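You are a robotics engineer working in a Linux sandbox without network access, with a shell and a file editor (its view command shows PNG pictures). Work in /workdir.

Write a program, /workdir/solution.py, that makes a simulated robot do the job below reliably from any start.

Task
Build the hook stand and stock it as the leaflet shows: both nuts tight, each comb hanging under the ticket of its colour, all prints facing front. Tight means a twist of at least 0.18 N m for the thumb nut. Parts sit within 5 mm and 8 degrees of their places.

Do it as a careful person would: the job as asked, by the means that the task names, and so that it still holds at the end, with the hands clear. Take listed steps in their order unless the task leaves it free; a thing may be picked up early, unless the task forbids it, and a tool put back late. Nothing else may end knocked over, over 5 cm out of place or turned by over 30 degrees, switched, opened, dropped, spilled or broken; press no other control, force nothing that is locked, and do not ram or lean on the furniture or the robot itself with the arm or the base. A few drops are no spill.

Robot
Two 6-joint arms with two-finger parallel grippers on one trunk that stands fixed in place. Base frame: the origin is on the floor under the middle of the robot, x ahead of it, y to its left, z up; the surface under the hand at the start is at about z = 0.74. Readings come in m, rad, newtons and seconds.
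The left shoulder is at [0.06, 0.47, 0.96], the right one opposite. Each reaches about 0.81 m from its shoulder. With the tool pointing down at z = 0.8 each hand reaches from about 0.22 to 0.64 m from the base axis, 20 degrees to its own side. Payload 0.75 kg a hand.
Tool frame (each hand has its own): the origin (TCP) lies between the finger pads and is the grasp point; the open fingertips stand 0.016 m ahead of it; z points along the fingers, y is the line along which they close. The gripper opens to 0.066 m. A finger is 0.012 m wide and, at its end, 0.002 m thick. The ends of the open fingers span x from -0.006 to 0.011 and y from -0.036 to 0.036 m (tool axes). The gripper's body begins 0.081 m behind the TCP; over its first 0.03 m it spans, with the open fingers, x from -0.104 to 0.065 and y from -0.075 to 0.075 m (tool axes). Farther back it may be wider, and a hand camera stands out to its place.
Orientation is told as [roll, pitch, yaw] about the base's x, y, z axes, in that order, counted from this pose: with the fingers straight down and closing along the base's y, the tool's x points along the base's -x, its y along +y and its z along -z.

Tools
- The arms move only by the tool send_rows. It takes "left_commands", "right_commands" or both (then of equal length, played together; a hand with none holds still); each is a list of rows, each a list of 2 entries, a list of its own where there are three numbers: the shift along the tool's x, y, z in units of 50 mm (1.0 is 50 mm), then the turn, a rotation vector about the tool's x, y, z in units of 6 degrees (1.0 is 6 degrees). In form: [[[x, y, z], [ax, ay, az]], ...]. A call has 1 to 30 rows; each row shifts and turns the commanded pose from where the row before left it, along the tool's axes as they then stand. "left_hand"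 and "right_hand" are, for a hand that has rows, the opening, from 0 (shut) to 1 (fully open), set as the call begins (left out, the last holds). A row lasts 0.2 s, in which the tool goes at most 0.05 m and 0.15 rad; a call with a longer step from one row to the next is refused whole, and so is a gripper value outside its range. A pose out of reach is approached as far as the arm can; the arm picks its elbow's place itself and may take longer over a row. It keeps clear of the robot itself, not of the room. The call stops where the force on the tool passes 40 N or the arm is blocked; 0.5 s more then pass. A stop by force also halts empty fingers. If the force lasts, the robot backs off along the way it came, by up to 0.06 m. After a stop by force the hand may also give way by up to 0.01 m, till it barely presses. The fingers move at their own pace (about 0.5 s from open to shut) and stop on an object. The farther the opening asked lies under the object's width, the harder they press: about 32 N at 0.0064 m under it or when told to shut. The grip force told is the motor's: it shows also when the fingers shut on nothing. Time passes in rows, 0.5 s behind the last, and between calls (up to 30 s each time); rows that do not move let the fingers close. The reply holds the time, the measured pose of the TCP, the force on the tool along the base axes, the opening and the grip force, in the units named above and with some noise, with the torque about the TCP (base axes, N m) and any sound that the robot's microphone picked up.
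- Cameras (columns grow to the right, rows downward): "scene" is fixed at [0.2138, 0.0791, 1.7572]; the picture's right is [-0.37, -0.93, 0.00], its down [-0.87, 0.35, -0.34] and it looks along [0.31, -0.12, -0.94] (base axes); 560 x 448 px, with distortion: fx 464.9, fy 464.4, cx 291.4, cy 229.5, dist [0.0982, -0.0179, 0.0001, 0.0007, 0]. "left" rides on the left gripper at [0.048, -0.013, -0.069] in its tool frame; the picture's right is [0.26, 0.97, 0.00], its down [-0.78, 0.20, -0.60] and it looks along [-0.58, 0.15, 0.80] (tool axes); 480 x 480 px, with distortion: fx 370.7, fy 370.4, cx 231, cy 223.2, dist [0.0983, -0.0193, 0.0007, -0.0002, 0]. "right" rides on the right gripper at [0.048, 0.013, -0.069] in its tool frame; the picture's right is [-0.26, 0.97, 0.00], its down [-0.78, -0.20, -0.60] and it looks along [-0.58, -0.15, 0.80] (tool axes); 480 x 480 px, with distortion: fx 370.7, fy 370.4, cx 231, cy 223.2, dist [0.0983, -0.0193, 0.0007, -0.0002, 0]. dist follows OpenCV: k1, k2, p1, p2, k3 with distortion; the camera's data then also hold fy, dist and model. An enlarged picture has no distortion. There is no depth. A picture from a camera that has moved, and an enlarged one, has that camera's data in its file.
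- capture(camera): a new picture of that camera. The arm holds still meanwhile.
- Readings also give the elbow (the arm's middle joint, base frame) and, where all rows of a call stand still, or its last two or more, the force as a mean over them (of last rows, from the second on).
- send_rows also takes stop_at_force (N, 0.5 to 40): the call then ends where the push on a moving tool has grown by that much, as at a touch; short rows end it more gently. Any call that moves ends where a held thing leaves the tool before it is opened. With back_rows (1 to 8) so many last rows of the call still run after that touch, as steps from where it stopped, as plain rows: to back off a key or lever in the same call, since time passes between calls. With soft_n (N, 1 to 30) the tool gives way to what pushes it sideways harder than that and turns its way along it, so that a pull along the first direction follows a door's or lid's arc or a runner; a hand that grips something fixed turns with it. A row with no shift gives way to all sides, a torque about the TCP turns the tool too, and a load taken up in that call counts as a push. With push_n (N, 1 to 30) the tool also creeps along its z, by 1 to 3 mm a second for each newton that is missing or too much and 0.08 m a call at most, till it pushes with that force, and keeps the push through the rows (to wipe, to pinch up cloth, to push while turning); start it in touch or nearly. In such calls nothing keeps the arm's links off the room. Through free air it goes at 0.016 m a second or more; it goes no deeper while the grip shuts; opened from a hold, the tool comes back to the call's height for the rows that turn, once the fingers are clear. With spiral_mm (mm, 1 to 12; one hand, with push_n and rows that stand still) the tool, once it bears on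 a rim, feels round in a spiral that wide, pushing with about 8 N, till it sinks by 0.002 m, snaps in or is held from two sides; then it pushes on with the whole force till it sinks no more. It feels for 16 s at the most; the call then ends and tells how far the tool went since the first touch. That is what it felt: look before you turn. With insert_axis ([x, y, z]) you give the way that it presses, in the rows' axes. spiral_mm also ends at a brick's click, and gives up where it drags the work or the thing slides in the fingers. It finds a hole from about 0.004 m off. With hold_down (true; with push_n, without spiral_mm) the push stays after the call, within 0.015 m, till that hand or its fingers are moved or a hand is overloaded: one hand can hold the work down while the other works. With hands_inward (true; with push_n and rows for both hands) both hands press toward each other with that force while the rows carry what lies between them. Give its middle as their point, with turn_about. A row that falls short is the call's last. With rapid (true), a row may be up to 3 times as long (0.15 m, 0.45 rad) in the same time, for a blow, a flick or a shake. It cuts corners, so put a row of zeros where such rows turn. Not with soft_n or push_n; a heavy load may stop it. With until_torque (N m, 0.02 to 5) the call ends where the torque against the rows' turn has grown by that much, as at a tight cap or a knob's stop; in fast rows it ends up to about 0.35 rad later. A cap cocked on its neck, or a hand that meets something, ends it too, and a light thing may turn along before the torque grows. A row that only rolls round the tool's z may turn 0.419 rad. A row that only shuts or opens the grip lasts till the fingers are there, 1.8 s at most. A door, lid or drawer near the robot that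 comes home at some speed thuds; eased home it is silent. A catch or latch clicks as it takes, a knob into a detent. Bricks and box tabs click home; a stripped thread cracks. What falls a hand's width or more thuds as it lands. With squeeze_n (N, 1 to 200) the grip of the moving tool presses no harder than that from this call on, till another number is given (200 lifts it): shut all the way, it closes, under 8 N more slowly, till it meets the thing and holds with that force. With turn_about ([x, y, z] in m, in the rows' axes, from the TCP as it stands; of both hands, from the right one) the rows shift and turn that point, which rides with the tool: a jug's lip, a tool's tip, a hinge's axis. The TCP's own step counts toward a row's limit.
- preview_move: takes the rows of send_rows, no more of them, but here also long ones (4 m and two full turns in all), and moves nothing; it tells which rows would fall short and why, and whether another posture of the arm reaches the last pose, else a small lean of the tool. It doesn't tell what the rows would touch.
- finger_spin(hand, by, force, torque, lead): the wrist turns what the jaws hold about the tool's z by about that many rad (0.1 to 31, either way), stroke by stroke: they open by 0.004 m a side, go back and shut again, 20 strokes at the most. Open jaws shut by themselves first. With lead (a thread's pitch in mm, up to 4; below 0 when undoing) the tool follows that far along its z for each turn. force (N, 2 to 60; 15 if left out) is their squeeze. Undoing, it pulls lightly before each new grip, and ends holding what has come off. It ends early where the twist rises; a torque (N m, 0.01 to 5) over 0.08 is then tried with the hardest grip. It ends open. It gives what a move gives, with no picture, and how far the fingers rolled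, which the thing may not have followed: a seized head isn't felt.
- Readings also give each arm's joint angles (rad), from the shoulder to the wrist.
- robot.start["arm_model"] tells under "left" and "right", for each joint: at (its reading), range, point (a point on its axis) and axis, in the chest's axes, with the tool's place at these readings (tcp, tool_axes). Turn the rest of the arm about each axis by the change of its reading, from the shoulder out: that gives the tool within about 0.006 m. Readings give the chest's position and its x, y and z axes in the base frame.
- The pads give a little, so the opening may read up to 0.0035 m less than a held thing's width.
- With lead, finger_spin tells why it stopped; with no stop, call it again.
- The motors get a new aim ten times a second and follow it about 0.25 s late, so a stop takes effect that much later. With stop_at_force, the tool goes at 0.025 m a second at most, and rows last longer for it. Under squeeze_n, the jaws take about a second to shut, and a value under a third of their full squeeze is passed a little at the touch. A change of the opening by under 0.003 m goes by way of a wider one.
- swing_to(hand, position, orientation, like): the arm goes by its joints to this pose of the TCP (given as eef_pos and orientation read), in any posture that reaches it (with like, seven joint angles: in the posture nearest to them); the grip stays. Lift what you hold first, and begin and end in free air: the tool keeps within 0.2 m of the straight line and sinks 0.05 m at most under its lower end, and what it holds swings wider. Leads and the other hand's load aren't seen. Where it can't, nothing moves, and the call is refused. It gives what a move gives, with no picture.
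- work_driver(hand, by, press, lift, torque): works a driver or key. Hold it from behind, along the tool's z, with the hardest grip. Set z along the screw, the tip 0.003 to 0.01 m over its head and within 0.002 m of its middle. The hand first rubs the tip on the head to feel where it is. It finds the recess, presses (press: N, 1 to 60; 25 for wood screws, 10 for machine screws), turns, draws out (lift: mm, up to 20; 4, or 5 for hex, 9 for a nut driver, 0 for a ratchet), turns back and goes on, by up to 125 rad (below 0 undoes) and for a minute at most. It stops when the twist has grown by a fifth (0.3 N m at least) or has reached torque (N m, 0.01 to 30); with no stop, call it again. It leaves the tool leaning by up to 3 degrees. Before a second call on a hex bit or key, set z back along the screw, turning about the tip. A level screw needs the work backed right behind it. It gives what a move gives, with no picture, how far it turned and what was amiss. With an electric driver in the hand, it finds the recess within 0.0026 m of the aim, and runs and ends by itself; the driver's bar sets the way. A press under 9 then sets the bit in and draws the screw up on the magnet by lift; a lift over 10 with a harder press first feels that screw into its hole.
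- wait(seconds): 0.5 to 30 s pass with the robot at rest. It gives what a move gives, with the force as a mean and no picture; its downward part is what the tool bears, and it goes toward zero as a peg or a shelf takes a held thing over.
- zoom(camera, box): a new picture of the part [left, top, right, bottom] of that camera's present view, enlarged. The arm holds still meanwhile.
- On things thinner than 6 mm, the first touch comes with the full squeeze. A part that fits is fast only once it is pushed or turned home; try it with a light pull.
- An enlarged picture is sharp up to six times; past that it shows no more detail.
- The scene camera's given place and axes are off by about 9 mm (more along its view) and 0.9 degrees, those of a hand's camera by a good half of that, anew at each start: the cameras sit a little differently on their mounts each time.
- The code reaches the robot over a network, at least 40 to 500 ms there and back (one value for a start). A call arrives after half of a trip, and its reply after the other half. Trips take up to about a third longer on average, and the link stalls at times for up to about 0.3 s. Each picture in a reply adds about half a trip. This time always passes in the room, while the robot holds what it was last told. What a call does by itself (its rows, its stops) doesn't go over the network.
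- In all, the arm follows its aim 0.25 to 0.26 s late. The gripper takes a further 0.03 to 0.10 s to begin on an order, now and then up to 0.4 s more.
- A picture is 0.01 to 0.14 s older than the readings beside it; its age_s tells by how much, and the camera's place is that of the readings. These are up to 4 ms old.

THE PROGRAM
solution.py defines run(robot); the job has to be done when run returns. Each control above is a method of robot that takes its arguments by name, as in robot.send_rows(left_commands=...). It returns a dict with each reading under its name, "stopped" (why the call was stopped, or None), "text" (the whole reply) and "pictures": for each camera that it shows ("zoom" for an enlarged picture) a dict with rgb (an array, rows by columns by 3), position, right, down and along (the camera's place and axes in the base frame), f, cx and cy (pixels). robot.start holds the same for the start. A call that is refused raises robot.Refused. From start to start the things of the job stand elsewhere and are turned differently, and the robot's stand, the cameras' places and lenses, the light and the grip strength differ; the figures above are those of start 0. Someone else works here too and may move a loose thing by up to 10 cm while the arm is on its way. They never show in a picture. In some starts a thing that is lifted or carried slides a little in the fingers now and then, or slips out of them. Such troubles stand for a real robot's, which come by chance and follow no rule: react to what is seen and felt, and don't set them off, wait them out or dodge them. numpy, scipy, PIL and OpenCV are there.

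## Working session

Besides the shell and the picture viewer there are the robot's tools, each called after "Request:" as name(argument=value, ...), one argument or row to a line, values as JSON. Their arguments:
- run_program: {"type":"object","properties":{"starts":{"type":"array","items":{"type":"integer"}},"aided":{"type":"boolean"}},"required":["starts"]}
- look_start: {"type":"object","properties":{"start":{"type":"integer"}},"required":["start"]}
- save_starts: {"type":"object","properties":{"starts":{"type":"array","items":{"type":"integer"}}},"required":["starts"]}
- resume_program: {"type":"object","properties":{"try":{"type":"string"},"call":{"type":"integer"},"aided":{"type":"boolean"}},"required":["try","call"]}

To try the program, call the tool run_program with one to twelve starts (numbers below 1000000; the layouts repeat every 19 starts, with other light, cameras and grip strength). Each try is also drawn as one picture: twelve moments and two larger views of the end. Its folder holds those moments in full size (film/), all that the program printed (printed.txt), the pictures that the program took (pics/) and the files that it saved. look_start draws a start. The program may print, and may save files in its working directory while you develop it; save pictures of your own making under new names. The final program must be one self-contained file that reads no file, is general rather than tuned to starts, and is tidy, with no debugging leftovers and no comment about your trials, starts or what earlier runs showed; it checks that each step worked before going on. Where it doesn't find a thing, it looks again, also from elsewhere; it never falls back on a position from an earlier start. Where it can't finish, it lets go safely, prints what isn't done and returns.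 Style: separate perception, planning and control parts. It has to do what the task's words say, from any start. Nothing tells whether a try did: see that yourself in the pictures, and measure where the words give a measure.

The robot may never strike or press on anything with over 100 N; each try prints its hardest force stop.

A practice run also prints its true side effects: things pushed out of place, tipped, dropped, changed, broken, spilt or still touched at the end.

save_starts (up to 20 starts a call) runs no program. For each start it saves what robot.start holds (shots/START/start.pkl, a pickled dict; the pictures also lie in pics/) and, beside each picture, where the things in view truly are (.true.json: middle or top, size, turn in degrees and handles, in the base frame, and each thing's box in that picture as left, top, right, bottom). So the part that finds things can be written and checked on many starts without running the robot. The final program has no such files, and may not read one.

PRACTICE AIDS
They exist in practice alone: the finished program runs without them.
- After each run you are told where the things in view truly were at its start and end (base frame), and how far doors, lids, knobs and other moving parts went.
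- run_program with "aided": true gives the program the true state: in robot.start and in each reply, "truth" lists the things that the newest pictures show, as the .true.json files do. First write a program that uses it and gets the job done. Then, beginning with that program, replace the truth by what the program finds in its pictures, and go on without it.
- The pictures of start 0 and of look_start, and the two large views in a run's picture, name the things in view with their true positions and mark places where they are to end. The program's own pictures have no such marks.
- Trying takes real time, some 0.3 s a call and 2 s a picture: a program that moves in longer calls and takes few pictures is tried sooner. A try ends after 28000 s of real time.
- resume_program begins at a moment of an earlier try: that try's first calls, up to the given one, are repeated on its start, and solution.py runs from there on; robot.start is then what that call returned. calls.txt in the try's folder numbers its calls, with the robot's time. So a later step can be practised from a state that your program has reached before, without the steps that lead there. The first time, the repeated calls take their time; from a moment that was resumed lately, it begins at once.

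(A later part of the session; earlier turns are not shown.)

```bash
cd /workdir; wc -l src/*.py dev/hooks.py; cat batch.sh build.sh mk.sh; cat src/h_job.py
```

```text
   267 src/a_geometry.py
   394 src/b_parts.py
   469 src/c_vision.py
   297 src/d_eyes.py
   540 src/e_plan.py
   320 src/f_arm.py
   324 src/g_skills.py
   246 src/h_job.py
   247 dev/hooks.py
  3104 total
#!/bin/bash
# batch.sh MINUTES [STATE] [UNTIL] [ROW] [MOST]
cd /workdir
echo "def patch(job): DEV.update(most=${5:-6}, row=${4:-3}, stop=$(( $(date +%s) + $1 * 60 )))" > /tmp/p1.py
./mk.sh ${2:--} ${3:-none} /tmp/p1.py
#!/bin/bash
cd /workdir
if [ -z "$1" ]; then cat src/*.py > solution.py; else cat src/*.py dev/hooks.py "$@" > solution.py; fi
python3 -c "import ast;ast.parse(open('solution.py').read())"
#!/bin/bash
# mk.sh STATE(run:call or -) UNTIL [exp file]
cd /workdir
if [ "$1" = "-" ]; then S=None; else S="'/workdir/runs/${1%:*}/state$(printf %04d ${1#*:}).pkl'"; fi
printf "\nSTATE, UNTIL = $S, '$2'\ndef patch(job): pass\n" > /tmp/cfg.py
./build.sh /tmp/cfg.py exp/go.py $3


# ======================================================================================
# The job
# ======================================================================================

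class Job:
    """Goes through the leaflet's steps. After a mishap it frees the hands, looks round and carries on from there."""
    MOST_STEPS, MOST_MISHAPS_IN_A_ROW, MOST_LOADED_SLIDES = 130, 9, 4

    def __init__(self, robot):
        self.world, self.arms = World(), [Arm(robot, side) for side in ("left", "right")]
        self.eyes = Eyes(robot, self.world, self.arms)
        self.planner = Planner(self.world, self.arms, self.eyes)
        self.hands = Hands(self.world, self.arms, self.eyes, self.planner)
        self.mishaps = Trouble, robot.Refused
        self.move, self.doubted, self.in_a_row = None, set(), 0
        self.surveyed, self.uncalibrated, self.looked, self.inspected = False, list(self.arms), False, False
        self.loaded_slides = 0

    def survey(self):
        world, eyes = self.world, self.eyes
        for arm in self.arms:
            arm.follow([self.planner.parking(arm)], width=arm.FULL_WIDTH)
        views = eyes.find_kit()
        eyes.check_holders(views)
        for part in world.parts:
            if not part.parent and eyes.locate(views, part) < eyes.SURE:
                self.doubted.add(part)
        self.surveyed = True

    def calibrate(self, arm):
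        looks = []
        for T in self.planner.inspections(arm):
            self.hands.travel(arm, T, arm.FULL_WIDTH)
            looks.append((self.eyes.capture(arm), arm.joints))
        seen = self.eyes.calibrate(arm, looks)
        self.hands.park([arm])
        if not seen:
            raise Trouble(f"the {arm.side} hand's camera does not see the kit")
        self.uncalibrated.remove(arm)

    def follow_base(self):
        """Finds where the base stands now; the arms make way for the scene camera only as far as they must."""
        free = [arm for arm in self.arms if not arm.held]
        for arms, least in (([], self.eyes.SURE), (free, self.eyes.SURE), (self.arms, self.eyes.SEEN)):
            self.hands.park(arms)
            if self.eyes.follow_base(least):
                return
        raise Missing(self.world.base)

    def look_round(self):
        """Checks the base, the loose parts and the doubted ones with the hands away, and looks for what is lost."""
        world, eyes = self.world, self.eyes
        if world.base.parent:
            self.follow_base()
        self.hands.park(self.arms)
        views, unsure = eyes.overview(), []
        for part in world.known():
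            if not part.place.depth and part is not world.base and eyes.absent(eyes.close_up(part), part):
                world.lose(part)
            elif part.place.depth and part in self.doubted and not part.tight:
                unsure += [part] * (eyes.absent(views, part) or (world.on_stand(part) and not part.seated))
        self.review(unsure)
        lost = [part for part in world.parts if not part.parent]
        for part in lost:
            if eyes.locate(views, part) < eyes.SURE:
                self.look_closer(part)
                views = eyes.overview()
        self.review([part for part in lost if world.on_stand(part)])
        self.doubted, self.looked = set(), True

    def review(self, parts):
        """Looks with all cameras at how parts sit in their places, and at what they carry.

        A part that is not seen there is lost, unless what rests on it is still in place.
        """
        world, eyes, lookers, views = self.world, self.eyes, [], []
        parts = set(parts)
        for part in world.parts:
            parts.update(world.burden(part) if part in parts else ())
        parts = [part for part in world.parts if part in parts and not part.tight]
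        if not parts:
            return
        points = [apply(part.world, part.shape.middle) for part in parts]
        for arm in self.arms:
            if (T := self.planner.vantage(arm, parts)) is not None:
                self.hands.travel(arm, T, arm.FULL_WIDTH)
                lookers.append(arm)
        for arm in lookers:
            views += [eyes.capture(arm)] + eyes.zooms(arm, points, 0.2)
        views += eyes.zooms(None, points, 0.2)
        seen = eyes.measure(views, parts[::-1]).seen
        for part in parts[::-1]:
            if world.burden(part):
                part.seated = True
            elif seen[part] < eyes.SEEN and not eyes.sight(views, part):
                world.lose(part)
            else:
                part.seated = part.place.holds(part, 1.25 if part.seated else 1.0)
        self.hands.park(self.arms)

    def look_closer(self, part):
        """Looks for a part with the hands' cameras: first where it may have been glimpsed, then all over."""
        world, eyes = self.world, self.eyes
        glimpse = part.parent and part.place.turned(part.local)
        for arm, point in self.planner.rounds(glimpse and apply(part.world, part.shape.middle)):
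            T = self.planner.overlook(arm, point)
            if T is not None:
                self.hands.travel(arm, T, arm.FULL_WIDTH)
                view = eyes.capture(arm)
                world.lose(part)
                eyes.measure([view])
                if eyes.search([view], part) > eyes.SURE:
                    break
                world.lose(part)
        if glimpse and not part.parent:
            world.put(part, glimpse)
        self.hands.park(self.arms)

    def base_astray(self):
        """Whether the base has to be slid; once it carries parts, only if it is far off, and not over and over."""
        base, goal = self.world.base, self.planner.base_goal()
        if not self.world.load(base):
            return not self.hands.near(base.world, goal)
        return not self.hands.near(base.world, goal, 3.0) and self.loaded_slides < self.MOST_LOADED_SLIDES

    def move_base(self):
        world, planner, eyes = self.world, self.planner, self.eyes
        if not self.looked:
            return self.look_round()
        self.loaded_slides += bool(world.load(world.base))
        if move := planner.clearing(planner.base_way()):
            return self.carry(move)
        moves, way = planner.slide(planner.base_way())
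        self.move = moves[0]
        self.hands.slide(moves, way)
        views = eyes.zooms(None, [world.base.world[:3, 3]], 0.45) + [eyes.capture(move.arm) for move in moves]
        if eyes.measure(views, [world.base], 3.0).seen[world.base] < eyes.SEEN:
            raise Missing(world.base)

    def carry(self, move):
        self.move = move
        self.hands.carry(move)
        self.looked = self.inspected = False

    def open_places(self):
        """The leaflet's places that are not yet properly filled, in order, each with the parts that may fill it."""
        world = self.world
        for kind in world.STEPS[1:]:
            places = world.targets(kind)[::-1 if kind in ("upright", "ticket") else 1]
            homes = [place and world.home(place, kind) for place in places]
            for i, place in enumerate(places):
                if not homes[i]:
                    sitting = [place and world.sitting(place, kind) for place in places]
                    taken = sitting if kind == "nut" else homes[:i]
                    parts = [part for part in world.of_kind(kind) if part not in taken]
                    parts = [sitting[i]] if sitting[i] else parts
                    yield kind, place, {part: 1.5 * (part in homes) for part in parts
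                                        if part.parent and place and part.colour == place.colour}

    def fill(self, kind, place, parts):
        moves = [move._replace(cost=move.cost + extra) for part, extra in parts.items()
                 if (move := self.planner.route(part, [place]))]
        if not moves:
            self.doubted.update(parts)
            raise Trouble(f"no {kind} can be brought to its place")
        self.carry(min(moves, key=lambda move: move.cost))

    def inspect(self):
        """Looks the finished stand over; what no longer sits well has to be done again."""
        self.follow_base()
        self.hands.park(self.arms)
        self.review([part for part in self.world.parts if part.kind in ("hook", "sign")])
        self.inspected = True

    def advance(self):
        """Does the next thing that is to be done; tells whether there was one."""
        world = self.world
        self.hands.disengage(self.move)
        if not self.surveyed:
            self.survey()
        elif self.uncalibrated:
            self.calibrate(self.uncalibrated[0])
        elif self.move and self.move.arm.held:
            self.follow_base()
            self.move = self.planner.unloading(self.move, self.in_a_row < 2)
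            self.hands.deliver(self.move)
        elif self.doubted:
            self.look_round()
        elif not world.base.parent:
            raise Missing(world.base)
        elif opening := next(self.open_places(), None):
            if not world.load(world.base) and (move := self.planner.tidying()):
                self.carry(move)
            elif self.base_astray():
                self.move_base()
            else:
                self.fill(*opening)
            self.in_a_row = 0
        elif not self.inspected:
            self.inspect()
        else:
            return False
        return True

    def note(self, mishap):
        print(f"Mishap: {mishap}.")
        self.in_a_row += 1
        if not isinstance(mishap, Moved):
            self.doubted.update([self.world.base, getattr(mishap, "part", self.world.base)])
            if self.move:
                self.doubted.update(link for link in [self.move.part, *self.move.place.parent.chain()]
                                    if link in self.world.parts)
                self.planner.failed.append(self.move)

    def work(self):
        for _ in range(self.MOST_STEPS):
            try:
                if not self.advance():
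                    return
            except self.mishaps as mishap:
                self.note(mishap)
                if self.in_a_row > self.MOST_MISHAPS_IN_A_ROW:
                    return

    def leave(self):
        """Puts down what is still held, takes the hands away and tells what is not done."""
        steps = [lambda: self.hands.disengage(self.move)]
        if self.move and self.move.arm.held:
            steps.append(lambda: self.move.arm.held and self.hands.deliver(self.planner.unloading(self.move, False)))
        for step in steps + [lambda arm=arm: self.hands.park([arm]) for arm in self.arms]:
            try:
                step()
            except self.mishaps as mishap:
                print(f"Mishap: {mishap}.")
        missing = [kind for kind, _, _ in self.open_places()]
        print("Not in place: " + ", ".join(missing) + "." if missing else "The stand is built and stocked.")


def run(robot):
    job = Job(robot)
    try:
        job.work()
    finally:
        job.leave()
```

```bash
cd /workdir; cat src/g_skills.py
```

```text
# ======================================================================================
# Control: taking parts and putting them in
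# ======================================================================================

class Hands:
    """Carries out the planner's moves, looking before and after each touch."""
    STROKE, TWIST = 2.7, 0.28

    def __init__(self, world, arms, eyes, planner):
        self.world, self.arms, self.eyes, self.planner = world, arms, eyes, planner

    def go(self, arm, goal, width=None, first=True):
        """Takes an arm to a posture. The other arm makes way if it has to; a tight way is the last resort."""
        planner, widest, other = self.planner, max(arm.width, width or 0), self.planner.other(arm)
        idle = first and not other.held and not other.opening and not self.parked(other)
        crowded = idle and planner.posture(arm, goal, widest).clearance(Blocks.of(other.body), 30 * MM) < 25 * MM
        path = None if crowded else planner.path(arm, goal, widest, 20 * MM)
        if path is None and idle:
            self.go(other, planner.parking(other), first=False)
            path = planner.path(arm, goal, widest, 20 * MM)
        path = path or planner.path(arm, goal, widest, 8 * MM) or planner.path(arm, goal, widest, 0.0)
        if path is None:
            raise Trouble(f"there is no free way for the {arm.side} arm")
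        for joints in path:
            arm.follow([joints], 0.7 if arm.held else 1.0, width)

    def travel(self, arm, T, width=None):
        self.go(arm, arm.calibration.joints_for(T), width)

    def parked(self, arm):
        return np.abs(arm.joints - self.planner.parking(arm)).max() < 0.1

    def park(self, arms):
        for arm in arms:
            if not self.parked(arm):
                self.go(arm, self.planner.parking(arm))

    def approach(self, arm, part, grasp, opening):
        """Brings the open fingers round a part."""
        planned = part.world
        self.travel(arm, planned @ grasp @ back(STANDOFF), max(LOOK_WIDTH, opening))
        for distances in ((24 * MM, 14 * MM), (8 * MM, 3 * MM, 0.0)):
            views = [self.eyes.capture(arm)]
            if not part.place.depth:
                views += self.eyes.zooms(None, [apply(part.world @ grasp, PINCH)], 0.2)
            if not self.eyes.sight(views, part) and not arm.opening:
                raise Missing(part)
            shift, turn = gap_between(planned @ grasp, part.world @ grasp)
            if shift > 10 * MM or turn > 12 * DEG:
                raise Moved(f"the {part.name} lies otherwise than thought")
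            if not arm.opening:
                arm.opening = opening
                arm.follow(arm.line(part.world @ grasp @ back(STANDOFF - 8 * MM)), 0.5, opening)
            arm.creep(part.world @ grasp @ back(distance) for distance in distances)
        for _ in range(2):
            if np.linalg.norm(apply(arm.hand.world, PINCH) - apply(part.world @ grasp, PINCH)) > 1.8 * MM:
                arm.step_to(part.world @ grasp)

    def grip(self, move):
        arm, part = move.arm, move.part
        self.approach(arm, part, move.grasp, move.openings[0])
        arm.shut()
        if not self.has_hold(move) or arm.width > move.width + 3.5 * MM:
            raise Trouble(f"the fingers did not close on the {part.name} as they should")

    @staticmethod
    def has_hold(move):
        return move.arm.width > max(move.width - 5 * MM, 0.6 * MM)

    def slide(self, moves, way):
        """Draws the base through these poses; the hands aim ahead of it by as much as it takes to move it."""
        base = self.world.base
        for move in moves:
            self.grip(move)
        holds = {move.arm: inv(base.world) @ move.arm.hand.world for move in moves}
        ahead, limit = np.zeros(6), doubt((35, 35, 0), (0, 0, 10)).sizes
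        for T in [*way[1:], *[way[-1]] * 4]:
            free = steer({arm: twisted(T, ahead) @ hold for arm, hold in holds.items()})
            self.world.lay(base, self.held_base(holds))
            error = twist_between(base.world, T)
            if not free or np.linalg.norm(error[:3]) > 35 * MM or self.near(base.world, way[-1], 0.4):
                break
            ahead = np.clip(ahead + 0.6 * error, -limit, limit)
        steer({arm: arm.hand.world for arm in holds})
        for move in moves:
            self.withdraw(move.arm)

    @staticmethod
    def near(T, goal, scale=1.0):
        shift, turn = gap_between(T, goal)
        return shift < 12 * MM * scale and turn < 3 * DEG * scale

    @staticmethod
    def held_base(holds):
        """The level pose of the base that agrees best with the hands that hold it."""
        own = np.array([hold[:3, 3] + side * Y for hold in holds.values() for side in (-0.01, 0.01)])
        seen = np.array([apply(arm.hand.world @ inv(hold), points)
                         for (arm, hold), points in zip(holds.items(), own.reshape(-1, 2, 3))]).reshape(-1, 3)
        own, seen = (points[:, :2] @ [1, 1j] for points in (own, seen))
        turn = np.angle(np.vdot(own - own.mean(), seen - seen.mean()))
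        origin = seen.mean() - own.mean() * np.exp(1j * turn)
        return pose((origin.real, origin.imag, TABLE_HEIGHT), about_z(turn))

    def pick(self, move):
        arm, part = move.arm, move.part
        self.grip(move)
        arm.dock = move.source.turned(part.local)
        self.take_hold(arm, part, move.grasp)
        self.undock(arm)

    def undock(self, arm):
        """Draws a held part out along the way of its place; off a wire it goes in short steps."""
        part, place, hand = arm.held, arm.dock, arm.hand.world
        now = max(place.progress(part), 0)
        if place.play > 1:
            self.glide(arm, part, place, [*np.arange(now + 3.4 * MM, place.depth + 8 * MM, 8 * MM), place.length])
        else:
            lifts = [shifted(hand, place.offset(s) - place.offset(now)) for s in place.marks[place.marks > now]]
            arm.follow(arm.line(*lifts), 0.25)
        arm.dock = arm.opening = None

    @staticmethod
    def take_hold(arm, part, grasp):
        """Notes that a part is held: the pads have centred it and turned it square to themselves."""
        part.attach(arm.hand)
        part.place, part.seated, arm.held = None, False, part
        error = twist_between(pose(PINCH), part.local @ grasp @ pose(PINCH)) * [1, 0, 1, 0, 1, 0]
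        part.local = twisted(pose(PINCH), error) @ inv(grasp @ pose(PINCH))

    @staticmethod
    def withdraw(arm):
        opening, arm.opening = arm.opening, None
        arm.set_width(opening)
        arm.follow(arm.line(arm.hand.world @ back(STANDOFF)), 0.35)

    def watch(self, arm, part, place, wide):
        """Measures a held part against a place with all three cameras."""
        eyes, watcher = self.eyes, self.planner.other(arm)
        tips = (apply(part.world, part.tips) + apply(place.pose(place.depth), part.tips)) / 2
        views = eyes.zooms(None, tips, eyes.FIELD) + eyes.zooms(watcher, tips, eyes.FIELD)
        views += [eyes.capture(watcher)] if wide else []
        views += [eyes.capture(arm)]
        if not eyes.sight(views, part, None if place.parent is self.world.table else place.parent):
            raise Missing(part)

    @staticmethod
    def offsets(part, place):
        """How far each tip of a held part lies beside the way."""
        return apply(part.world, part.tips) - apply(place.pose(place.progress(part)), part.tips)

    def glide(self, arm, part, place, distances):
        """Steps along the way; a small error is only partly taken out, lest the sticky joints hunt."""
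        point = apply(part.local, part.tips.mean(0))
        lean = min(0.5 * DEG, 0.5 * MM / (np.ptp(part.tips, axis=0).max() / 2 + 1e-6))

        def aim(distance):
            error = self.offsets(part, place).mean(0)
            return shifted(place.pose(distance), 0.2 * error * (np.linalg.norm(error) < 1.5 * MM)) @ inv(part.local)

        arm.creep(map(aim, distances), point, lean)

    def line_up(self, arm, part, place):
        """Brings a held part to just before the mouth of a place."""
        for attempt in range(4):
            steps = place.depth + np.array([30, 20, 13, 8.5, 5.5, 3.5]) * MM
            self.glide(arm, part, place, steps[steps < place.progress(part) - MM])
            if not attempt:
                self.watch(arm, part, place, False)
            for left in (3, 2, 1, 0):
                error, distance = np.linalg.norm(self.offsets(part, place), axis=1).max(), place.progress(part)
                if error < (0.8 + 0.25 * attempt) * MM * place.play:
                    return
                if left and distance > place.depth + 0.8 * MM:
                    self.glide(arm, part, place, [max(distance - MM, place.depth + 0.3 * MM)])
            self.glide(arm, part, place, [place.depth + 14 * MM])
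        raise Trouble(f"the {part.name} could not be lined up")

    def push_home(self, arm, part, place):
        """Goes on along the way till the part is home or stuck, and eases off; gives the distance that is left."""
        stalls, lag = 0, arm.lag
        for _ in range(30):
            before = place.progress(part)
            inside = place.depth - before
            step = 3 * MM * (1 + stalls) if inside < 5 * MM or stalls else np.clip(before - MM, 3 * MM, 9 * MM)
            if place.play > 1:
                self.glide(arm, part, place, [max(before - step, 2.4 * MM)])
            elif inside < 1.5 * MM:
                self.glide(arm, part, place, [before - step])
            else:
                arm.step_to(shifted(arm.hand.world, place.offset(before - step) - place.offset(before)))
            after = place.progress(part)
            if place.play > 1 and after < 4.4 * MM and np.linalg.norm(self.offsets(part, place)) < 1.6 * MM:
                return 0.0
            stalls = stalls + 1 if before - after < MM else 0
            lag = lag if stalls else arm.lag
            if stalls >= (1 if after < 1.5 * MM else 3) or after < -1.5 * MM:
                break
        if stalls:
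            arm.ease(lag)
        return place.progress(part)

    def insert(self, arm, part, place):
        watcher, tried = self.planner.other(arm), None
        enough = place.depth - 2 * MM if part.kind == "nut" else 3 * MM * max(place.play - 0.5, 1)
        for attempt in range(4):
            if attempt % 2 == 0:
                lookout = self.planner.lookout(watcher, part, place, tried)
                if lookout is not None:
                    self.travel(watcher, lookout, watcher.FULL_WIDTH)
                tried = watcher.hand.world
            self.watch(arm, part, place, True)
            self.line_up(arm, part, place)
            if self.push_home(arm, part, place) < enough:
                return
            self.watch(arm, part, place, False)
            if place.progress(part) < enough:
                return
            self.glide(arm, part, place, np.arange(place.progress(part), place.depth + 14 * MM, 7 * MM)[1:])
        raise Trouble(f"the {part.name} does not go in")

    def set_down(self, arm, part, place):
        views = [self.eyes.capture(arm)] + self.eyes.close_up(part)
        if not self.eyes.sight(views, part):
            raise Missing(part)
        self.glide(arm, part, place, [12 * MM, 6 * MM])
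        self.push_home(arm, part, place)

    def start_thread(self, arm, nut, place):
        self.park([self.planner.other(arm)])
        arm.roll(self.STROKE, 0.25, until_torque=0.15)
        self.world.put(nut, place, place.pose(place.progress(nut)))
        arm.held = arm.dock = None

    def regrip(self, move, angle, squeeze):
        """Opens the fingers round a nut, turns the wrist back to an angle and shuts them on the stud's axis."""
        arm, nut = move.arm, move.part
        arm.set_width(arm.opening)
        arm.roll(angle)
        aim = nut.world @ at(yaw=wrap(yaw_of(arm.hand.world @ inv(move.grasp)) - yaw_of(nut.world)) / DEG) @ move.grasp
        for _ in range(2):
            if np.linalg.norm((aim - arm.hand.world)[:3, 3] * [1, 1, 0.6]) > 1.8 * MM:
                arm.step_to(aim, PINCH * UP, 1.5 * DEG)
        arm.shut(squeeze)
        if arm.width < move.width - 6 * MM:
            raise Missing(nut)

    def tighten(self, move, least_turns):
        """Spins a nut down with light, long strokes of the wrist, and pulls it tight with a slow one."""
        arm, nut, spun = move.arm, move.part, 0.0
        for _ in range(14):
            self.regrip(move, -self.STROKE, 12)
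            binds = arm.roll(self.STROKE, 0.3, until_torque=0.1)
            turns = (arm.joints[5] + self.STROKE) / (2 * np.pi)
            spun += turns
            nut.world = nut.place.pose(max(nut.place.progress(nut) - turns * PITCH * MM, MM))
            if binds:
                self.regrip(move, np.clip(arm.joints[5], -2.0, 1.2), 200)
                if arm.roll(arm.command[5] + 1.1, 0.04, until_torque=self.TWIST):
                    break
        else:
            raise Trouble("the nut does not get tight")
        if spun < least_turns:
            raise Trouble("the nut binds before it is down")
        nut.world, nut.seated = nut.place.pose(), True
        self.withdraw(arm)

    def release(self, arm):
        """Lets a held part go in the place where it is docked, draws back and looks at how it sits."""
        eyes, part, place, held_at = self.eyes, arm.held, arm.dock, arm.held.world
        if place.depth:
            self.world.put(part, place.rest or place)
        else:
            self.world.lay(part, shifted(place.pose(), self.offsets(part, place).mean(0)))
        arm.held = arm.dock = None
        self.withdraw(arm)
        points = apply(part.world, np.vstack([part.shape.middle, part.tips]))
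        views = eyes.zooms(None, points, eyes.FIELD) + [eyes.capture(arm)]
        views += eyes.zooms(self.planner.other(arm), points, eyes.FIELD) if place.depth else []
        if not eyes.sight(views, part, or_at=held_at):
            raise Missing(part)
        part.seated = part.place.holds(part)

    def deliver(self, move):
        arm, part, place = move.arm, move.part, move.place
        self.travel(arm, place.pose(place.length) @ inv(part.local))
        arm.dock, arm.opening = place, move.openings[1]
        if not place.depth:
            self.set_down(arm, part, place)
        else:
            self.insert(arm, part, place)
        if part.kind == "nut" and place.depth:
            self.start_thread(arm, part, place)
            self.tighten(move, 0.7 * THREAD_TURNS)
        else:
            self.release(arm)

    def carry(self, move):
        """Takes a part to a place. A nut that is on its stud already is eased by a stroke and screwed down again."""
        arm, part = move.arm, move.part
        if part.kind == "nut" and part.place.depth:
            self.approach(arm, part, move.grasp, move.openings[0])
            self.regrip(move, self.STROKE, 200)
            arm.roll(-self.STROKE, 0.15)
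            self.tighten(move, 0.0)
        else:
            self.pick(move)
            self.deliver(move)

    def disengage(self, move):
        """After a mishap, gets the hands clear of the places; a part that is caught in one is left there."""
        for arm in self.arms:
            part = arm.held
            if part and not self.has_hold(move):
                self.world.lose(part)
                arm.held = arm.dock = None
                arm.opening = None if arm.opening is None else arm.width
            elif part and arm.dock and arm.dock.progress(part) < max(arm.dock.depth - 3 * MM, 3 * MM):
                self.release(arm)
            elif part and arm.dock:
                self.undock(arm)
            if not arm.held and arm.opening:
                self.withdraw(arm)
```

```bash
cd /workdir; cat src/b_parts.py
```

```text
# ======================================================================================
# The kit and the grippers, in millimetres. A part's x points to the stand's back, z up.
# ======================================================================================

TABLE_HEIGHT = 0.74
ROOM_GREY = np.array([150.0, 148.0, 138.0])
BLUE, STEEL, WHITE, CHROME = (62, 108, 160), (200, 203, 200), (195, 198, 194), (155, 155, 150)
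HOLDER, MAT, WOOD, BOARD = (78, 80, 80), (100, 106, 108), (205, 190, 150), (250, 228, 180)
YELLOW, RED, BLACK, PAPER = (235, 205, 40), (160, 40, 36), (46, 46, 43), (235, 232, 220)
COLOURS = {"green": (25, 125, 65), "pink": (215, 105, 150), "orange": (225, 120, 45), "purple": (115, 65, 170)}
PALETTE = (BLUE, YELLOW, RED, *COLOURS.values())

PLATE_TOP, SOCKET_TOP, GROOVE_TOP, SLOT_TOP = 14.0, 44.0, 31.6, 23.9
POST_X, POST_Y, SLOT_X = 42.8, 150.0, -61.2
POST_LENGTH, STUD_TOP, BAR_HEIGHT = 135.0, 166.0, 20.0
NUT_HEIGHT, PITCH, THREAD_TURNS = 16.3, 1.0, 6.2
SEATS = dict(zip(COLOURS, (102.0, 34.0, -34.0, -102.0)))
RIBS = (-120, -84, -52, -16, 16, 52, 84, 120)
HOOK_FLOOR, HOOK_TOP, HOOK_LEG = 2.0, 13.1, 26.9
WIRE_Z, WIRE_BEND, WIRE_TIP = -18.8, -70.0, (-83.5, 0.0, -14.3)
CARD_HEIGHT, HOLE_LOW, HOLE_TOP = 110.0, 81.0, 92.0
COMB_X = -50.0
SIGN_LEAN = 17 * DEG  # keeps the gripper's body off the combs while the sign goes in
MAT_TOP, RAIL_X, RAIL_TOP = 6.0, -0.3, 46.1

# Places in the kit's frame, which lies on the table between the two mats.
TABLE_FRONT, TABLE_END, MAT_X, MATS_Y = -165, -500, (-110, 214.2), ((200.3, 405), (-414.7, -210.4))
UPRIGHT_HOLDERS = ((185, 245), (185, 305))
TICKET_HOLDERS = ((-5, 240), (75, 240), (-5, 310), (75, 310))
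COMB_HOLDERS = ((179.8, -335), (99.8, -255), (179.8, -255), (99.8, -335))
HOOK_HOLDERS = (-233, -285, -337, -389)
PANEL_HOLDER, SIGN_HOLDER = (50, 380), (-85, 275)


def base_shape():
    plate = Solid([(x * (72.5 - cut), y * (170 - cut), z) for x in (-1, 1) for y in (-1, 1)
                   for cut, z in ((0.6, 2.5), (0, 3.1), (0, PLATE_TOP - 1.2), (1.2, PLATE_TOP))], BLUE)
    solids = [plate, box(span(58), span(155), (0, 2.5), BLACK, edges=False)]
    for y in (POST_Y, -POST_Y):
        solids += pocket((POST_X, y), (10.45, 10.45), 3.8, (PLATE_TOP, SOCKET_TOP), (1.3, 2.4), BLUE)
    solids += pocket((POST_X, 0), (2.05, 135.7), 3.8, (PLATE_TOP, GROOVE_TOP), (1.2, 2.4), BLUE, ends=False)
    return Shape(solids + pocket((SLOT_X, 0), (2.4, 60.5), 3.9, (PLATE_TOP, SLOT_TOP), (1.4, 2.2), BLUE))


def bar_shape():
    ribs = [prism([(y - 1.5, 20), (y + 1.5, 20), (y + 1.5, 21.2), (y + 0.4, 23), (y - 0.4, 23), (y - 1.5, 21.2)],
                  0, span(9), STEEL) for y in RIBS]
    holes = [(circle(4.4, (0, y, BAR_HEIGHT))[::-1], UP, (30, 45, 60)) for y in (POST_Y, -POST_Y)]
    return Shape([box(span(9.9), span(164), (0, BAR_HEIGHT), BLUE)] + ribs, holes)


def nut_shape():
    angles = (np.arange(8) + 0.5) * np.pi / 4
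    grip = prism(np.column_stack([np.cos(angles), np.sin(angles)]) * 14.1, 2, (4.3, NUT_HEIGHT), RED, smooth=np.pi)
    return Shape([grip, rod((0, 0, 0), (0, 0, 4.3), 9, RED)],
                 [(circle(3.2, (0, 0, NUT_HEIGHT), 8)[::-1], UP, (50, 25, 22))])


def hook_shape():
    legs = [prism([(side * 13.4, 0), (side * 10.4, 0), (side * 10.4, 3 - drop), (side * 12.4, -drop),
                   (side * 13.4, -drop)], 1, span(14), WHITE) for side, drop in ((-1, HOOK_LEG), (1, 12))]
    bend = WIRE_BEND, 0, WIRE_Z
    wire = [rod((-13.4, 0, WIRE_Z), bend, 1.9, CHROME), rod(bend, WIRE_TIP, 1.9, CHROME)]
    return Shape([box(span(13.4), span(14), (0, HOOK_FLOOR), WHITE)] + legs + wire
                 + pocket((0, 0), (1.9, 10.4), 3.4, (HOOK_FLOOR, HOOK_TOP), (1.25, 2.15), WHITE))


def comb_shape(colour):
    card, knee = span(1.15), HOLE_TOP - 3
    solids = [box(card, span(26), (0, HOLE_LOW), colour), box(card, span(26), (HOLE_TOP, CARD_HEIGHT), colour),
              box((-5, -1.15), span(15), (12, 71), colour, edges=False)]
    for side in (-1, 1):
        solids.append(box(card, (side * 5.5, side * 26), (HOLE_LOW, knee), colour))
        solids.append(prism([(side * 26, knee), (side * 5.5, knee), (side * 2.5, HOLE_TOP), (side * 26, HOLE_TOP)],
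                            0, card, colour))
    return Shape(solids)


def ticket_shape(colour):
    return Shape([box(span(1.4), span(23), (13.7, 41), colour), box(span(1.4), span(10), (0, 13.7), colour)])


def holder(middle, half, wall, top):
    return pocket(middle, half, wall, (MAT_TOP, top), (0.01, 0.01), HOLDER)


def left_mat_shape():
    solids = [box(MAT_X, MATS_Y[0], (0, MAT_TOP), MAT)]
    for middle in UPRIGHT_HOLDERS:
        solids += holder(middle, (11.2, 11.2), 2.8, 26)
    for middle in TICKET_HOLDERS:
        solids += holder(middle, (2.2, 11.2), 2.7, 16.1)
    return Shape(solids + holder(SIGN_HOLDER, (2.4, 61), 2.9, 15.8) + holder(PANEL_HOLDER, (132.2, 1.9), 2.8, 32))


def right_mat_shape():
    solids = [box(MAT_X, MATS_Y[1], (0, MAT_TOP), MAT),
              box(span(9.5, RAIL_X), (-406.6, -215.3), (MAT_TOP, RAIL_TOP - 0.6), HOLDER)]
    for middle in COMB_HOLDERS:
        solids += holder(middle, (1.8, 27.2), 2.7, 21.2)
    return Shape(solids)


def finger_shape(side):
    """One finger in the tool's axes, with its tip's inner face at y = 0."""
    blade = Solid([(x, side * y, 16) for x in (-1.3, 8.7) for y in (-0.1, 1.3)]
                  + [(x, side * y, -28) for x in (-17.2, 17.4) for y in (4.4, 21.1)], BLACK)
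    neck = Solid([(x, side * y, -28) for x in (-17.2, 17.4) for y in (4.4, 21.1)]
                 + [(x, side * y, -40) for x in (-22.5, 27) for y in (5.5, 26)], BLACK, edges=False)
    return Shape([blade, neck, box((-26, 27), (side * 5.5, side * 26), (-70, -40), BLACK, edges=False)])


def hand_shape(side):
    plain = {"colour": BLACK, "edges": False}
    return Shape([box((-21, 20), span(76), (-102, -68), **plain), box((-30, 30), span(42), (-102, -68), **plain),
                  box((-36, 22), span(22), (-135, -80), **plain), box((-108, -36), span(23), (-138, -86), **plain),
                  box(span(33), span(33), (-215, -135), **plain), box((41, 66), span(13, -side * 16), (-94, -69), **plain)])


SHAPES = {
    "base": base_shape(), "bar": bar_shape(), "nut": nut_shape(), "hook": hook_shape(),
    "upright": Shape([box(span(9.95), span(9.95), (0, POST_LENGTH), STEEL),
                      rod((0, 0, POST_LENGTH), (0, 0, STUD_TOP - 1), 2.9, STEEL)]),
    "panel": Shape([box(span(1.5), span(131), (0, 132), BOARD)]),
    "sign": Shape([box(span(2), span(60), (0, 35.8), YELLOW)]),
    **{f"{name} comb": comb_shape(colour) for name, colour in COLOURS.items()},
    **{f"{name} ticket": ticket_shape(colour) for name, colour in COLOURS.items()},
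    "left mat": left_mat_shape(), "right mat": right_mat_shape(),
    "left hand": hand_shape(1), "right hand": hand_shape(-1),
    "first finger": finger_shape(1), "second finger": finger_shape(-1),
    "upper arm": Shape([box((-85, 30), span(35), (-30, 335), BLACK, edges=False)]),
    "forearm": Shape([box(span(30), span(38), (-30, 330), BLACK, edges=False)]),
    "table": Shape([box((TABLE_FRONT, 470), (TABLE_END, 1200), (-30, 0), WOOD, edges=False)]),
    "keep out": Shape([prism([(250, 0), (480, 0), (480, 290), (415, 290)], 1, (-360, 340), PAPER),
                       box((470, 520), span(900), (0, 900), PAPER), box((-200, 470), (535, 900), (0, 110), PAPER),
                       box((-200, 470), (-900, -560), (0, 110), PAPER)]),
    "head room": Shape([box(span(72), span(72), (80, 200), BLACK)]),
    "platform": Shape([box((-300, 180), span(600), (600, 835), BLACK)]),
}

X, Y = np.eye(3)[:2]
PINCH = np.array([3.2, 0.0, 11.0]) * MM

# Where the fingertips can pinch a part: the point, the line along which they close, the width there, and a cost.
Site = namedtuple("Site", "point axis width cost")
# What the job needs to know of a kind of part: its sites, the points that go in first, how many turns about z
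# leave it as it is, and how much it minds being held off its balance.
Kind = namedtuple("Kind", "sites tips turns weight")
KINDS = {
    "base": Kind([Site((POST_X, y, 22), X, 11.7, 0.0) for y in (-115, -60, 0, 60, 115)]
                 + [Site((POST_X, y, 24.5), about_y(lean * DEG) @ X, 15, 1.5) for y in (-115, -60, 60, 115)
                    for lean in (-20, 20)]
                 + [Site((SLOT_X, y, 21), X, 12.6, 0.2) for y in (-45, 0, 45)]
                 + [Site((POST_X, y, z), axis, 28.5, cost) for y in (POST_Y, -POST_Y)
                    for z, axis, cost in ((32, X, 0.0), (40.5, Y, 0.8))],
                 [(0, 170, 0), (0, -170, 0)], 1, 0.0),
    "upright": Kind([Site((0, 0, z), axis, 20, cost) for z, cost in ((122, 0.0), (100, 0.1)) for axis in (X, Y)],
                    [(0, 0, 0)], 4, 1.0),
    "panel": Kind([Site((0, y, 118), X, 3, 0.0) for y in (-50, -25, 0, 25, 50)], [(0, 131, 0), (0, -131, 0)], 1, 1.0),
    "bar": Kind([Site((0, y, 12), X, 19.8, 0.0) for y in (-34, 0, 34)], [(0, POST_Y, 0), (0, -POST_Y, 0)], 2, 1.5),
    "nut": Kind([Site((0, 0, 11.5), X, 27.5, 0.0)], [(0, 0, 0)], 8, 0.0),
    "hook": Kind([Site((0, 0, -2), X, 26.8, 0.0), Site((0, 0, 9.5), Y, 27.6, 0.1)]
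                 + [Site((0, y, -4), X, 26.8, 0.2) for y in (8, -8)], [(0, 14, -12), (0, -14, -12)], 1, 0.1),
    "comb": Kind([Site((0, y, 101), X, 2.3, 0.0) for y in (-15, 15)] + [Site((0, 0, 101), Y, 52, 0.6)],
                 [(0, 0, 86.5)], 1, 0.1),
    "ticket": Kind([Site((0, 0, 31), X, 2.8, 0.0), Site((0, 0, 32), Y, 46, 0.5)], [(0, 10, 0), (0, -10, 0)], 1, 0.0),
    "sign": Kind([Site((0, y, 30), X, 4, abs(y) / 60) for y in range(-44, 45, 8)], [(0, 60, 0), (0, -60, 0)], 1, 0.2),
}
FLAT = ("panel", "comb", "ticket", "sign")


class Part(Frame):
    """A part of the kit. Its place is None while it is held or lost.

    It is seated once it was seen to sit well; a nut, once it was felt to be tight.
    """

    def __init__(self, name):
        super().__init__(name, np.eye(4), None, SHAPES[name])
        self.colour, _, self.kind = name.rpartition(" ")
        self.tips = np.array(KINDS[self.kind].tips) * MM
        self.turns = [at(yaw=360 * k / KINDS[self.kind].turns) for k in range(KINDS[self.kind].turns)]
        self.place, self.seated = None, False
        self.lies = []
        for T in sorted(self.shape.resting_poses(), key=tilt_of):
            if all((T @ turn)[2, :3] @ known[2, :3] < 0.99 for known in self.lies for turn in self.turns):
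                self.lies.append(T)

    @property
    def tight(self):
        return self.kind == "nut" and self.seated


class Missing(Trouble):
    def __init__(self, part):
        super().__init__(f"the {part.name} is not where it should be")
        self.part = part


class Moved(Trouble):
    """A part was found a little way off, so the move has to be planned anew."""


class Place:
    """Where a part can sit. Its way leads from the seat into free air, in the parent's axes.

    The part is caught as long as it is less than depth along that way; play is its room there, against a slot's.
    Where the hand cannot bring a part all the way, rest is the place that it slips into when it is let go.
    """

    def __init__(self, parent, seat, depth=0.0, way=None, colour="", play=1.0, rest=None):
        self.parent, self.seat, self.depth, self.colour, self.play = parent, seat, depth * MM, colour, play
        self.rest = rest
        self.way = np.array([(0, 0, 0), *(way or [(0, 0, depth + 20)])]) * MM
        self.marks = np.append(0, np.cumsum(np.linalg.norm(np.diff(self.way, axis=0), axis=1)))
        self.length = self.marks[-1]

    def offset(self, distance):
        """The shift from the seat at this distance along the way, in the base's axes."""
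        shift = np.array([np.interp(distance, self.marks, axis) for axis in self.way.T])
        return self.parent.world[:3, :3] @ (shift + min(distance, 0) * unit(self.way[1]))

    def pose(self, distance=0.0):
        return shifted(self.parent.world @ self.seat, self.offset(distance))

    def turned(self, seat):
        """The same place for a part that sits in it like this."""
        place = copy.copy(self)
        place.seat = seat
        return place

    def progress(self, part):
        """How far along the way the part's tips are."""
        tip, distances = part.tips.mean(0), np.arange(-0.01, self.length, 0.25 * MM)
        shift = self.parent.world[:3, :3].T @ (apply(part.world, tip) - apply(self.pose(), tip))
        way = np.column_stack([np.interp(distances, self.marks, axis) for axis in self.way.T])
        way += np.minimum(distances, 0)[:, None] * unit(self.way[1])
        return distances[np.linalg.norm(way - shift, axis=1).argmin()]

    def misfit(self, part):
        """Distance and angle between a part and the seat, in the best of its equal turns."""
        seats = [self.pose() @ turn for turn in part.turns]
        turn, seat = min(((gap_between(seat, part.world)[1], seat) for seat in seats), key=lambda entry: entry[0])
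        points = part.tips if part.kind == "comb" else np.vstack([part.tips, part.shape.middle])
        return np.linalg.norm(apply(seat, points) - apply(part.world, points), axis=1).max(), turn

    def holds(self, part, slack=1.0):
        """Whether a part sits here as it should."""
        if part.kind == "nut":
            return part.tight
        shift, turn = self.misfit(part)
        rise = abs(part.world[2, 3] - self.pose()[2, 3])
        return bool(shift < 4.0 * MM * slack and rise < 2.5 * MM * slack and turn < 6 * DEG * slack)


class World:
    """The table with the kit on it, as far as it is known."""
    NAMES = ["base", "upright", "upright", "panel", "bar", "nut", "nut", "hook", "hook", "hook", "hook",
             *(f"{colour} {kind}" for kind in ("comb", "ticket") for colour in COLOURS), "sign"]
    STEPS = ["base", "upright", "panel", "bar", "nut", "hook", "comb", "ticket", "sign"]

    def __init__(self):
        self.table = Frame("table", pose(UP * TABLE_HEIGHT), None, SHAPES["table"])
        self.mats = [Frame(name, np.eye(4), self.table, SHAPES[name]) for name in ("left mat", "right mat")]
        self.bounds = [Frame("keep out", np.eye(4), self.table, SHAPES["keep out"]),
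                       Frame("platform", np.eye(4), None, SHAPES["platform"])]
        self.parts = [Part(name) for name in self.NAMES]
        self.base = self.parts[0]

    def of_kind(self, kind):
        return [part for part in self.parts if part.kind == kind]

    def known(self):
        return [part for part in self.parts if all(link.parent for link in part.chain() if link in self.parts)]

    def things(self):
        """All that has a known place and can be seen."""
        return [self.table] + self.mats + self.known()

    def load(self, carrier):
        return [part for part in self.parts if part.parent is carrier]

    def burden(self, part):
        """The parts that have to come off before this one can be taken out."""
        above = {"upright": "bar", "panel": "bar", "bar": "nut"}.get(part.kind) if part.parent is self.base else None
        return self.load(part) + [other for other in self.of_kind(above) if self.on_stand(other)]

    def on_stand(self, part):
        return self.base in part.chain()[1:]

    def ground(self, point):
        """The height of the table, mat or base plate under a point."""
        x, y, _ = apply(inv(self.table.world), point) / MM
        height = MAT_TOP * any(MAT_X[0] < x < MAT_X[1] and low < y < high for low, high in MATS_Y)
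        if self.base.parent and (np.abs(apply(inv(self.base.world), point)) < self.base.shape.high)[:2].all():
            height = PLATE_TOP
        return TABLE_HEIGHT + height * MM

    def put(self, part, place, T=None):
        """Notes a part's place. On the stand, its axes are those of its equal turns that face the front."""
        part.parent, part.place, part.seated = place.parent, place, False
        part.world = place.pose() if T is None else T
        if place.parent is not self.table:
            part.local = min((part.local @ turn for turn in part.turns), key=lambda local: abs(yaw_of(local)))

    def spot(self, T):
        """The place of a part that lies loose in this pose."""
        return Place(self.table, inv(self.table.world) @ T)

    def lay(self, part, T):
        self.put(part, self.spot(T))

    @staticmethod
    def settle(part):
        """A part that is seen within a hair of its seat's height rests on that seat."""
        if part.place and part.place.depth:
            rise = part.local[2, 3] - part.place.seat[2, 3]
            part.local = shifted(part.local, -UP * rise * (abs(rise) < 2 * MM))

    def lose(self, part):
        """Notes that a part's place is unknown; only the base keeps its load."""
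        for other in self.load(part) if part is not self.base else ():
            self.lose(other)
        part.parent, part.place, part.seated = None, None, False

    def holders(self, kind):
        """The places in which parts of this kind come."""
        seats, depth = {
            "upright": ([at(*spot, MAT_TOP) for spot in UPRIGHT_HOLDERS], 20),
            "panel": ([at(*PANEL_HOLDER, MAT_TOP, 90)], 26),
            "hook": ([at(RAIL_X, y, RAIL_TOP) for y in HOOK_HOLDERS], 27),
            "comb": ([at(*spot, MAT_TOP) @ pose(rotation=about_y(-1.5 * DEG)) for spot in COMB_HOLDERS], 15.2),
            "ticket": ([at(*spot, MAT_TOP) for spot in TICKET_HOLDERS], 10.1),
            "sign": ([at(*SIGN_HOLDER, MAT_TOP)], 9.8),
        }.get(kind, ([], 0))
        return [Place(self.table, seat, depth) for seat in seats]

    def targets(self, kind):
        """The places of this kind on the stand, from left to right; None where what carries them is missing."""
        base = self.base
        if kind == "sign":
            slot = Place(base, at(SLOT_X, 0, PLATE_TOP), SLOT_TOP - PLATE_TOP)
            leaning = at(SLOT_X + 0.2, 0, PLATE_TOP + 4) @ pose(rotation=about_y(-SIGN_LEAN))
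            return [Place(base, leaning, 6.4, [(0, 0, 12), (-12, 0, 34)], rest=slot)]
        if kind in ("upright", "panel", "bar"):
            return {
                "upright": [Place(base, at(POST_X, y, PLATE_TOP), SOCKET_TOP - PLATE_TOP) for y in (POST_Y, -POST_Y)],
                "panel": [Place(base, at(POST_X, 0, PLATE_TOP), GROOVE_TOP - PLATE_TOP, [(0, 0, 38), (-36, 0, 42)])],
                "bar": [Place(base, at(POST_X, 0, PLATE_TOP + POST_LENGTH), STUD_TOP - POST_LENGTH)],
            }[kind]
        carrier = {"nut": "upright", "hook": "bar", "comb": "hook", "ticket": "hook"}[kind]
        carriers = [place and self.sitting(place, carrier) for place in self.targets(carrier)]
        if kind == "nut":
            seat, depth = at(0, 0, POST_LENGTH + BAR_HEIGHT), STUD_TOP - POST_LENGTH - BAR_HEIGHT
            return [upright and Place(upright, seat, depth) for upright in carriers]
        if kind == "hook":
            way = [(0, 0, 16), (-2, 0, 24), (-2, 0, 45)]
            return [carriers[0] and Place(carriers[0], at(0, y, BAR_HEIGHT), 12, way) for y in SEATS.values()]
        if kind == "ticket":
            return [hook and Place(hook, at(0, 0, HOOK_FLOOR), HOOK_TOP - HOOK_FLOOR, colour=colour)
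                    for hook, colour in zip(carriers, COLOURS)]
        seat, tip, rise = at(COMB_X, 0, WIRE_Z + 1.9 - HOLE_TOP), WIRE_TIP[0] - COMB_X, WIRE_TIP[2] - WIRE_Z
        way = [(-3, 0, 3.4), (WIRE_BEND - COMB_X, 0, 3.4), (tip, 0, 3.4 + rise), (tip - 22, 0, 3.4 + rise)]
        return [hook and Place(hook, seat, 4.6 - tip, way, colour, 2.2) for hook, colour in zip(carriers, COLOURS)]

    def finished(self, base_pose):
        """A world like this one in which the stand is complete."""
        world = World()
        world.table.local = self.table.local
        world.lay(world.base, base_pose)
        for kind in self.STEPS[1:]:
            for part, place in zip(world.of_kind(kind), world.targets(kind)):
                world.put(part, place)
        return world

    def sitting(self, place, kind):
        """The part of this kind that was put into a place, if any."""
        for part in self.of_kind(kind):
            if part.place and part.place.depth and part.parent is place.parent:
                if gap_between(part.place.seat, place.seat)[0] < 10 * MM:
                    return part
        return None

    def home(self, place, kind):
        """The part that fills a place as it should, if any."""
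        part = self.sitting(place, kind)
        return part if part and part.seated and part.colour == place.colour else None

    def vacancies(self, kind):
        """The holders and places on the stand in which no part of this kind sits."""
        places = self.holders(kind) + (self.targets(kind) if self.base.parent and kind != "base" else [])
        return [place for place in places if place and not self.sitting(place, kind)]
```

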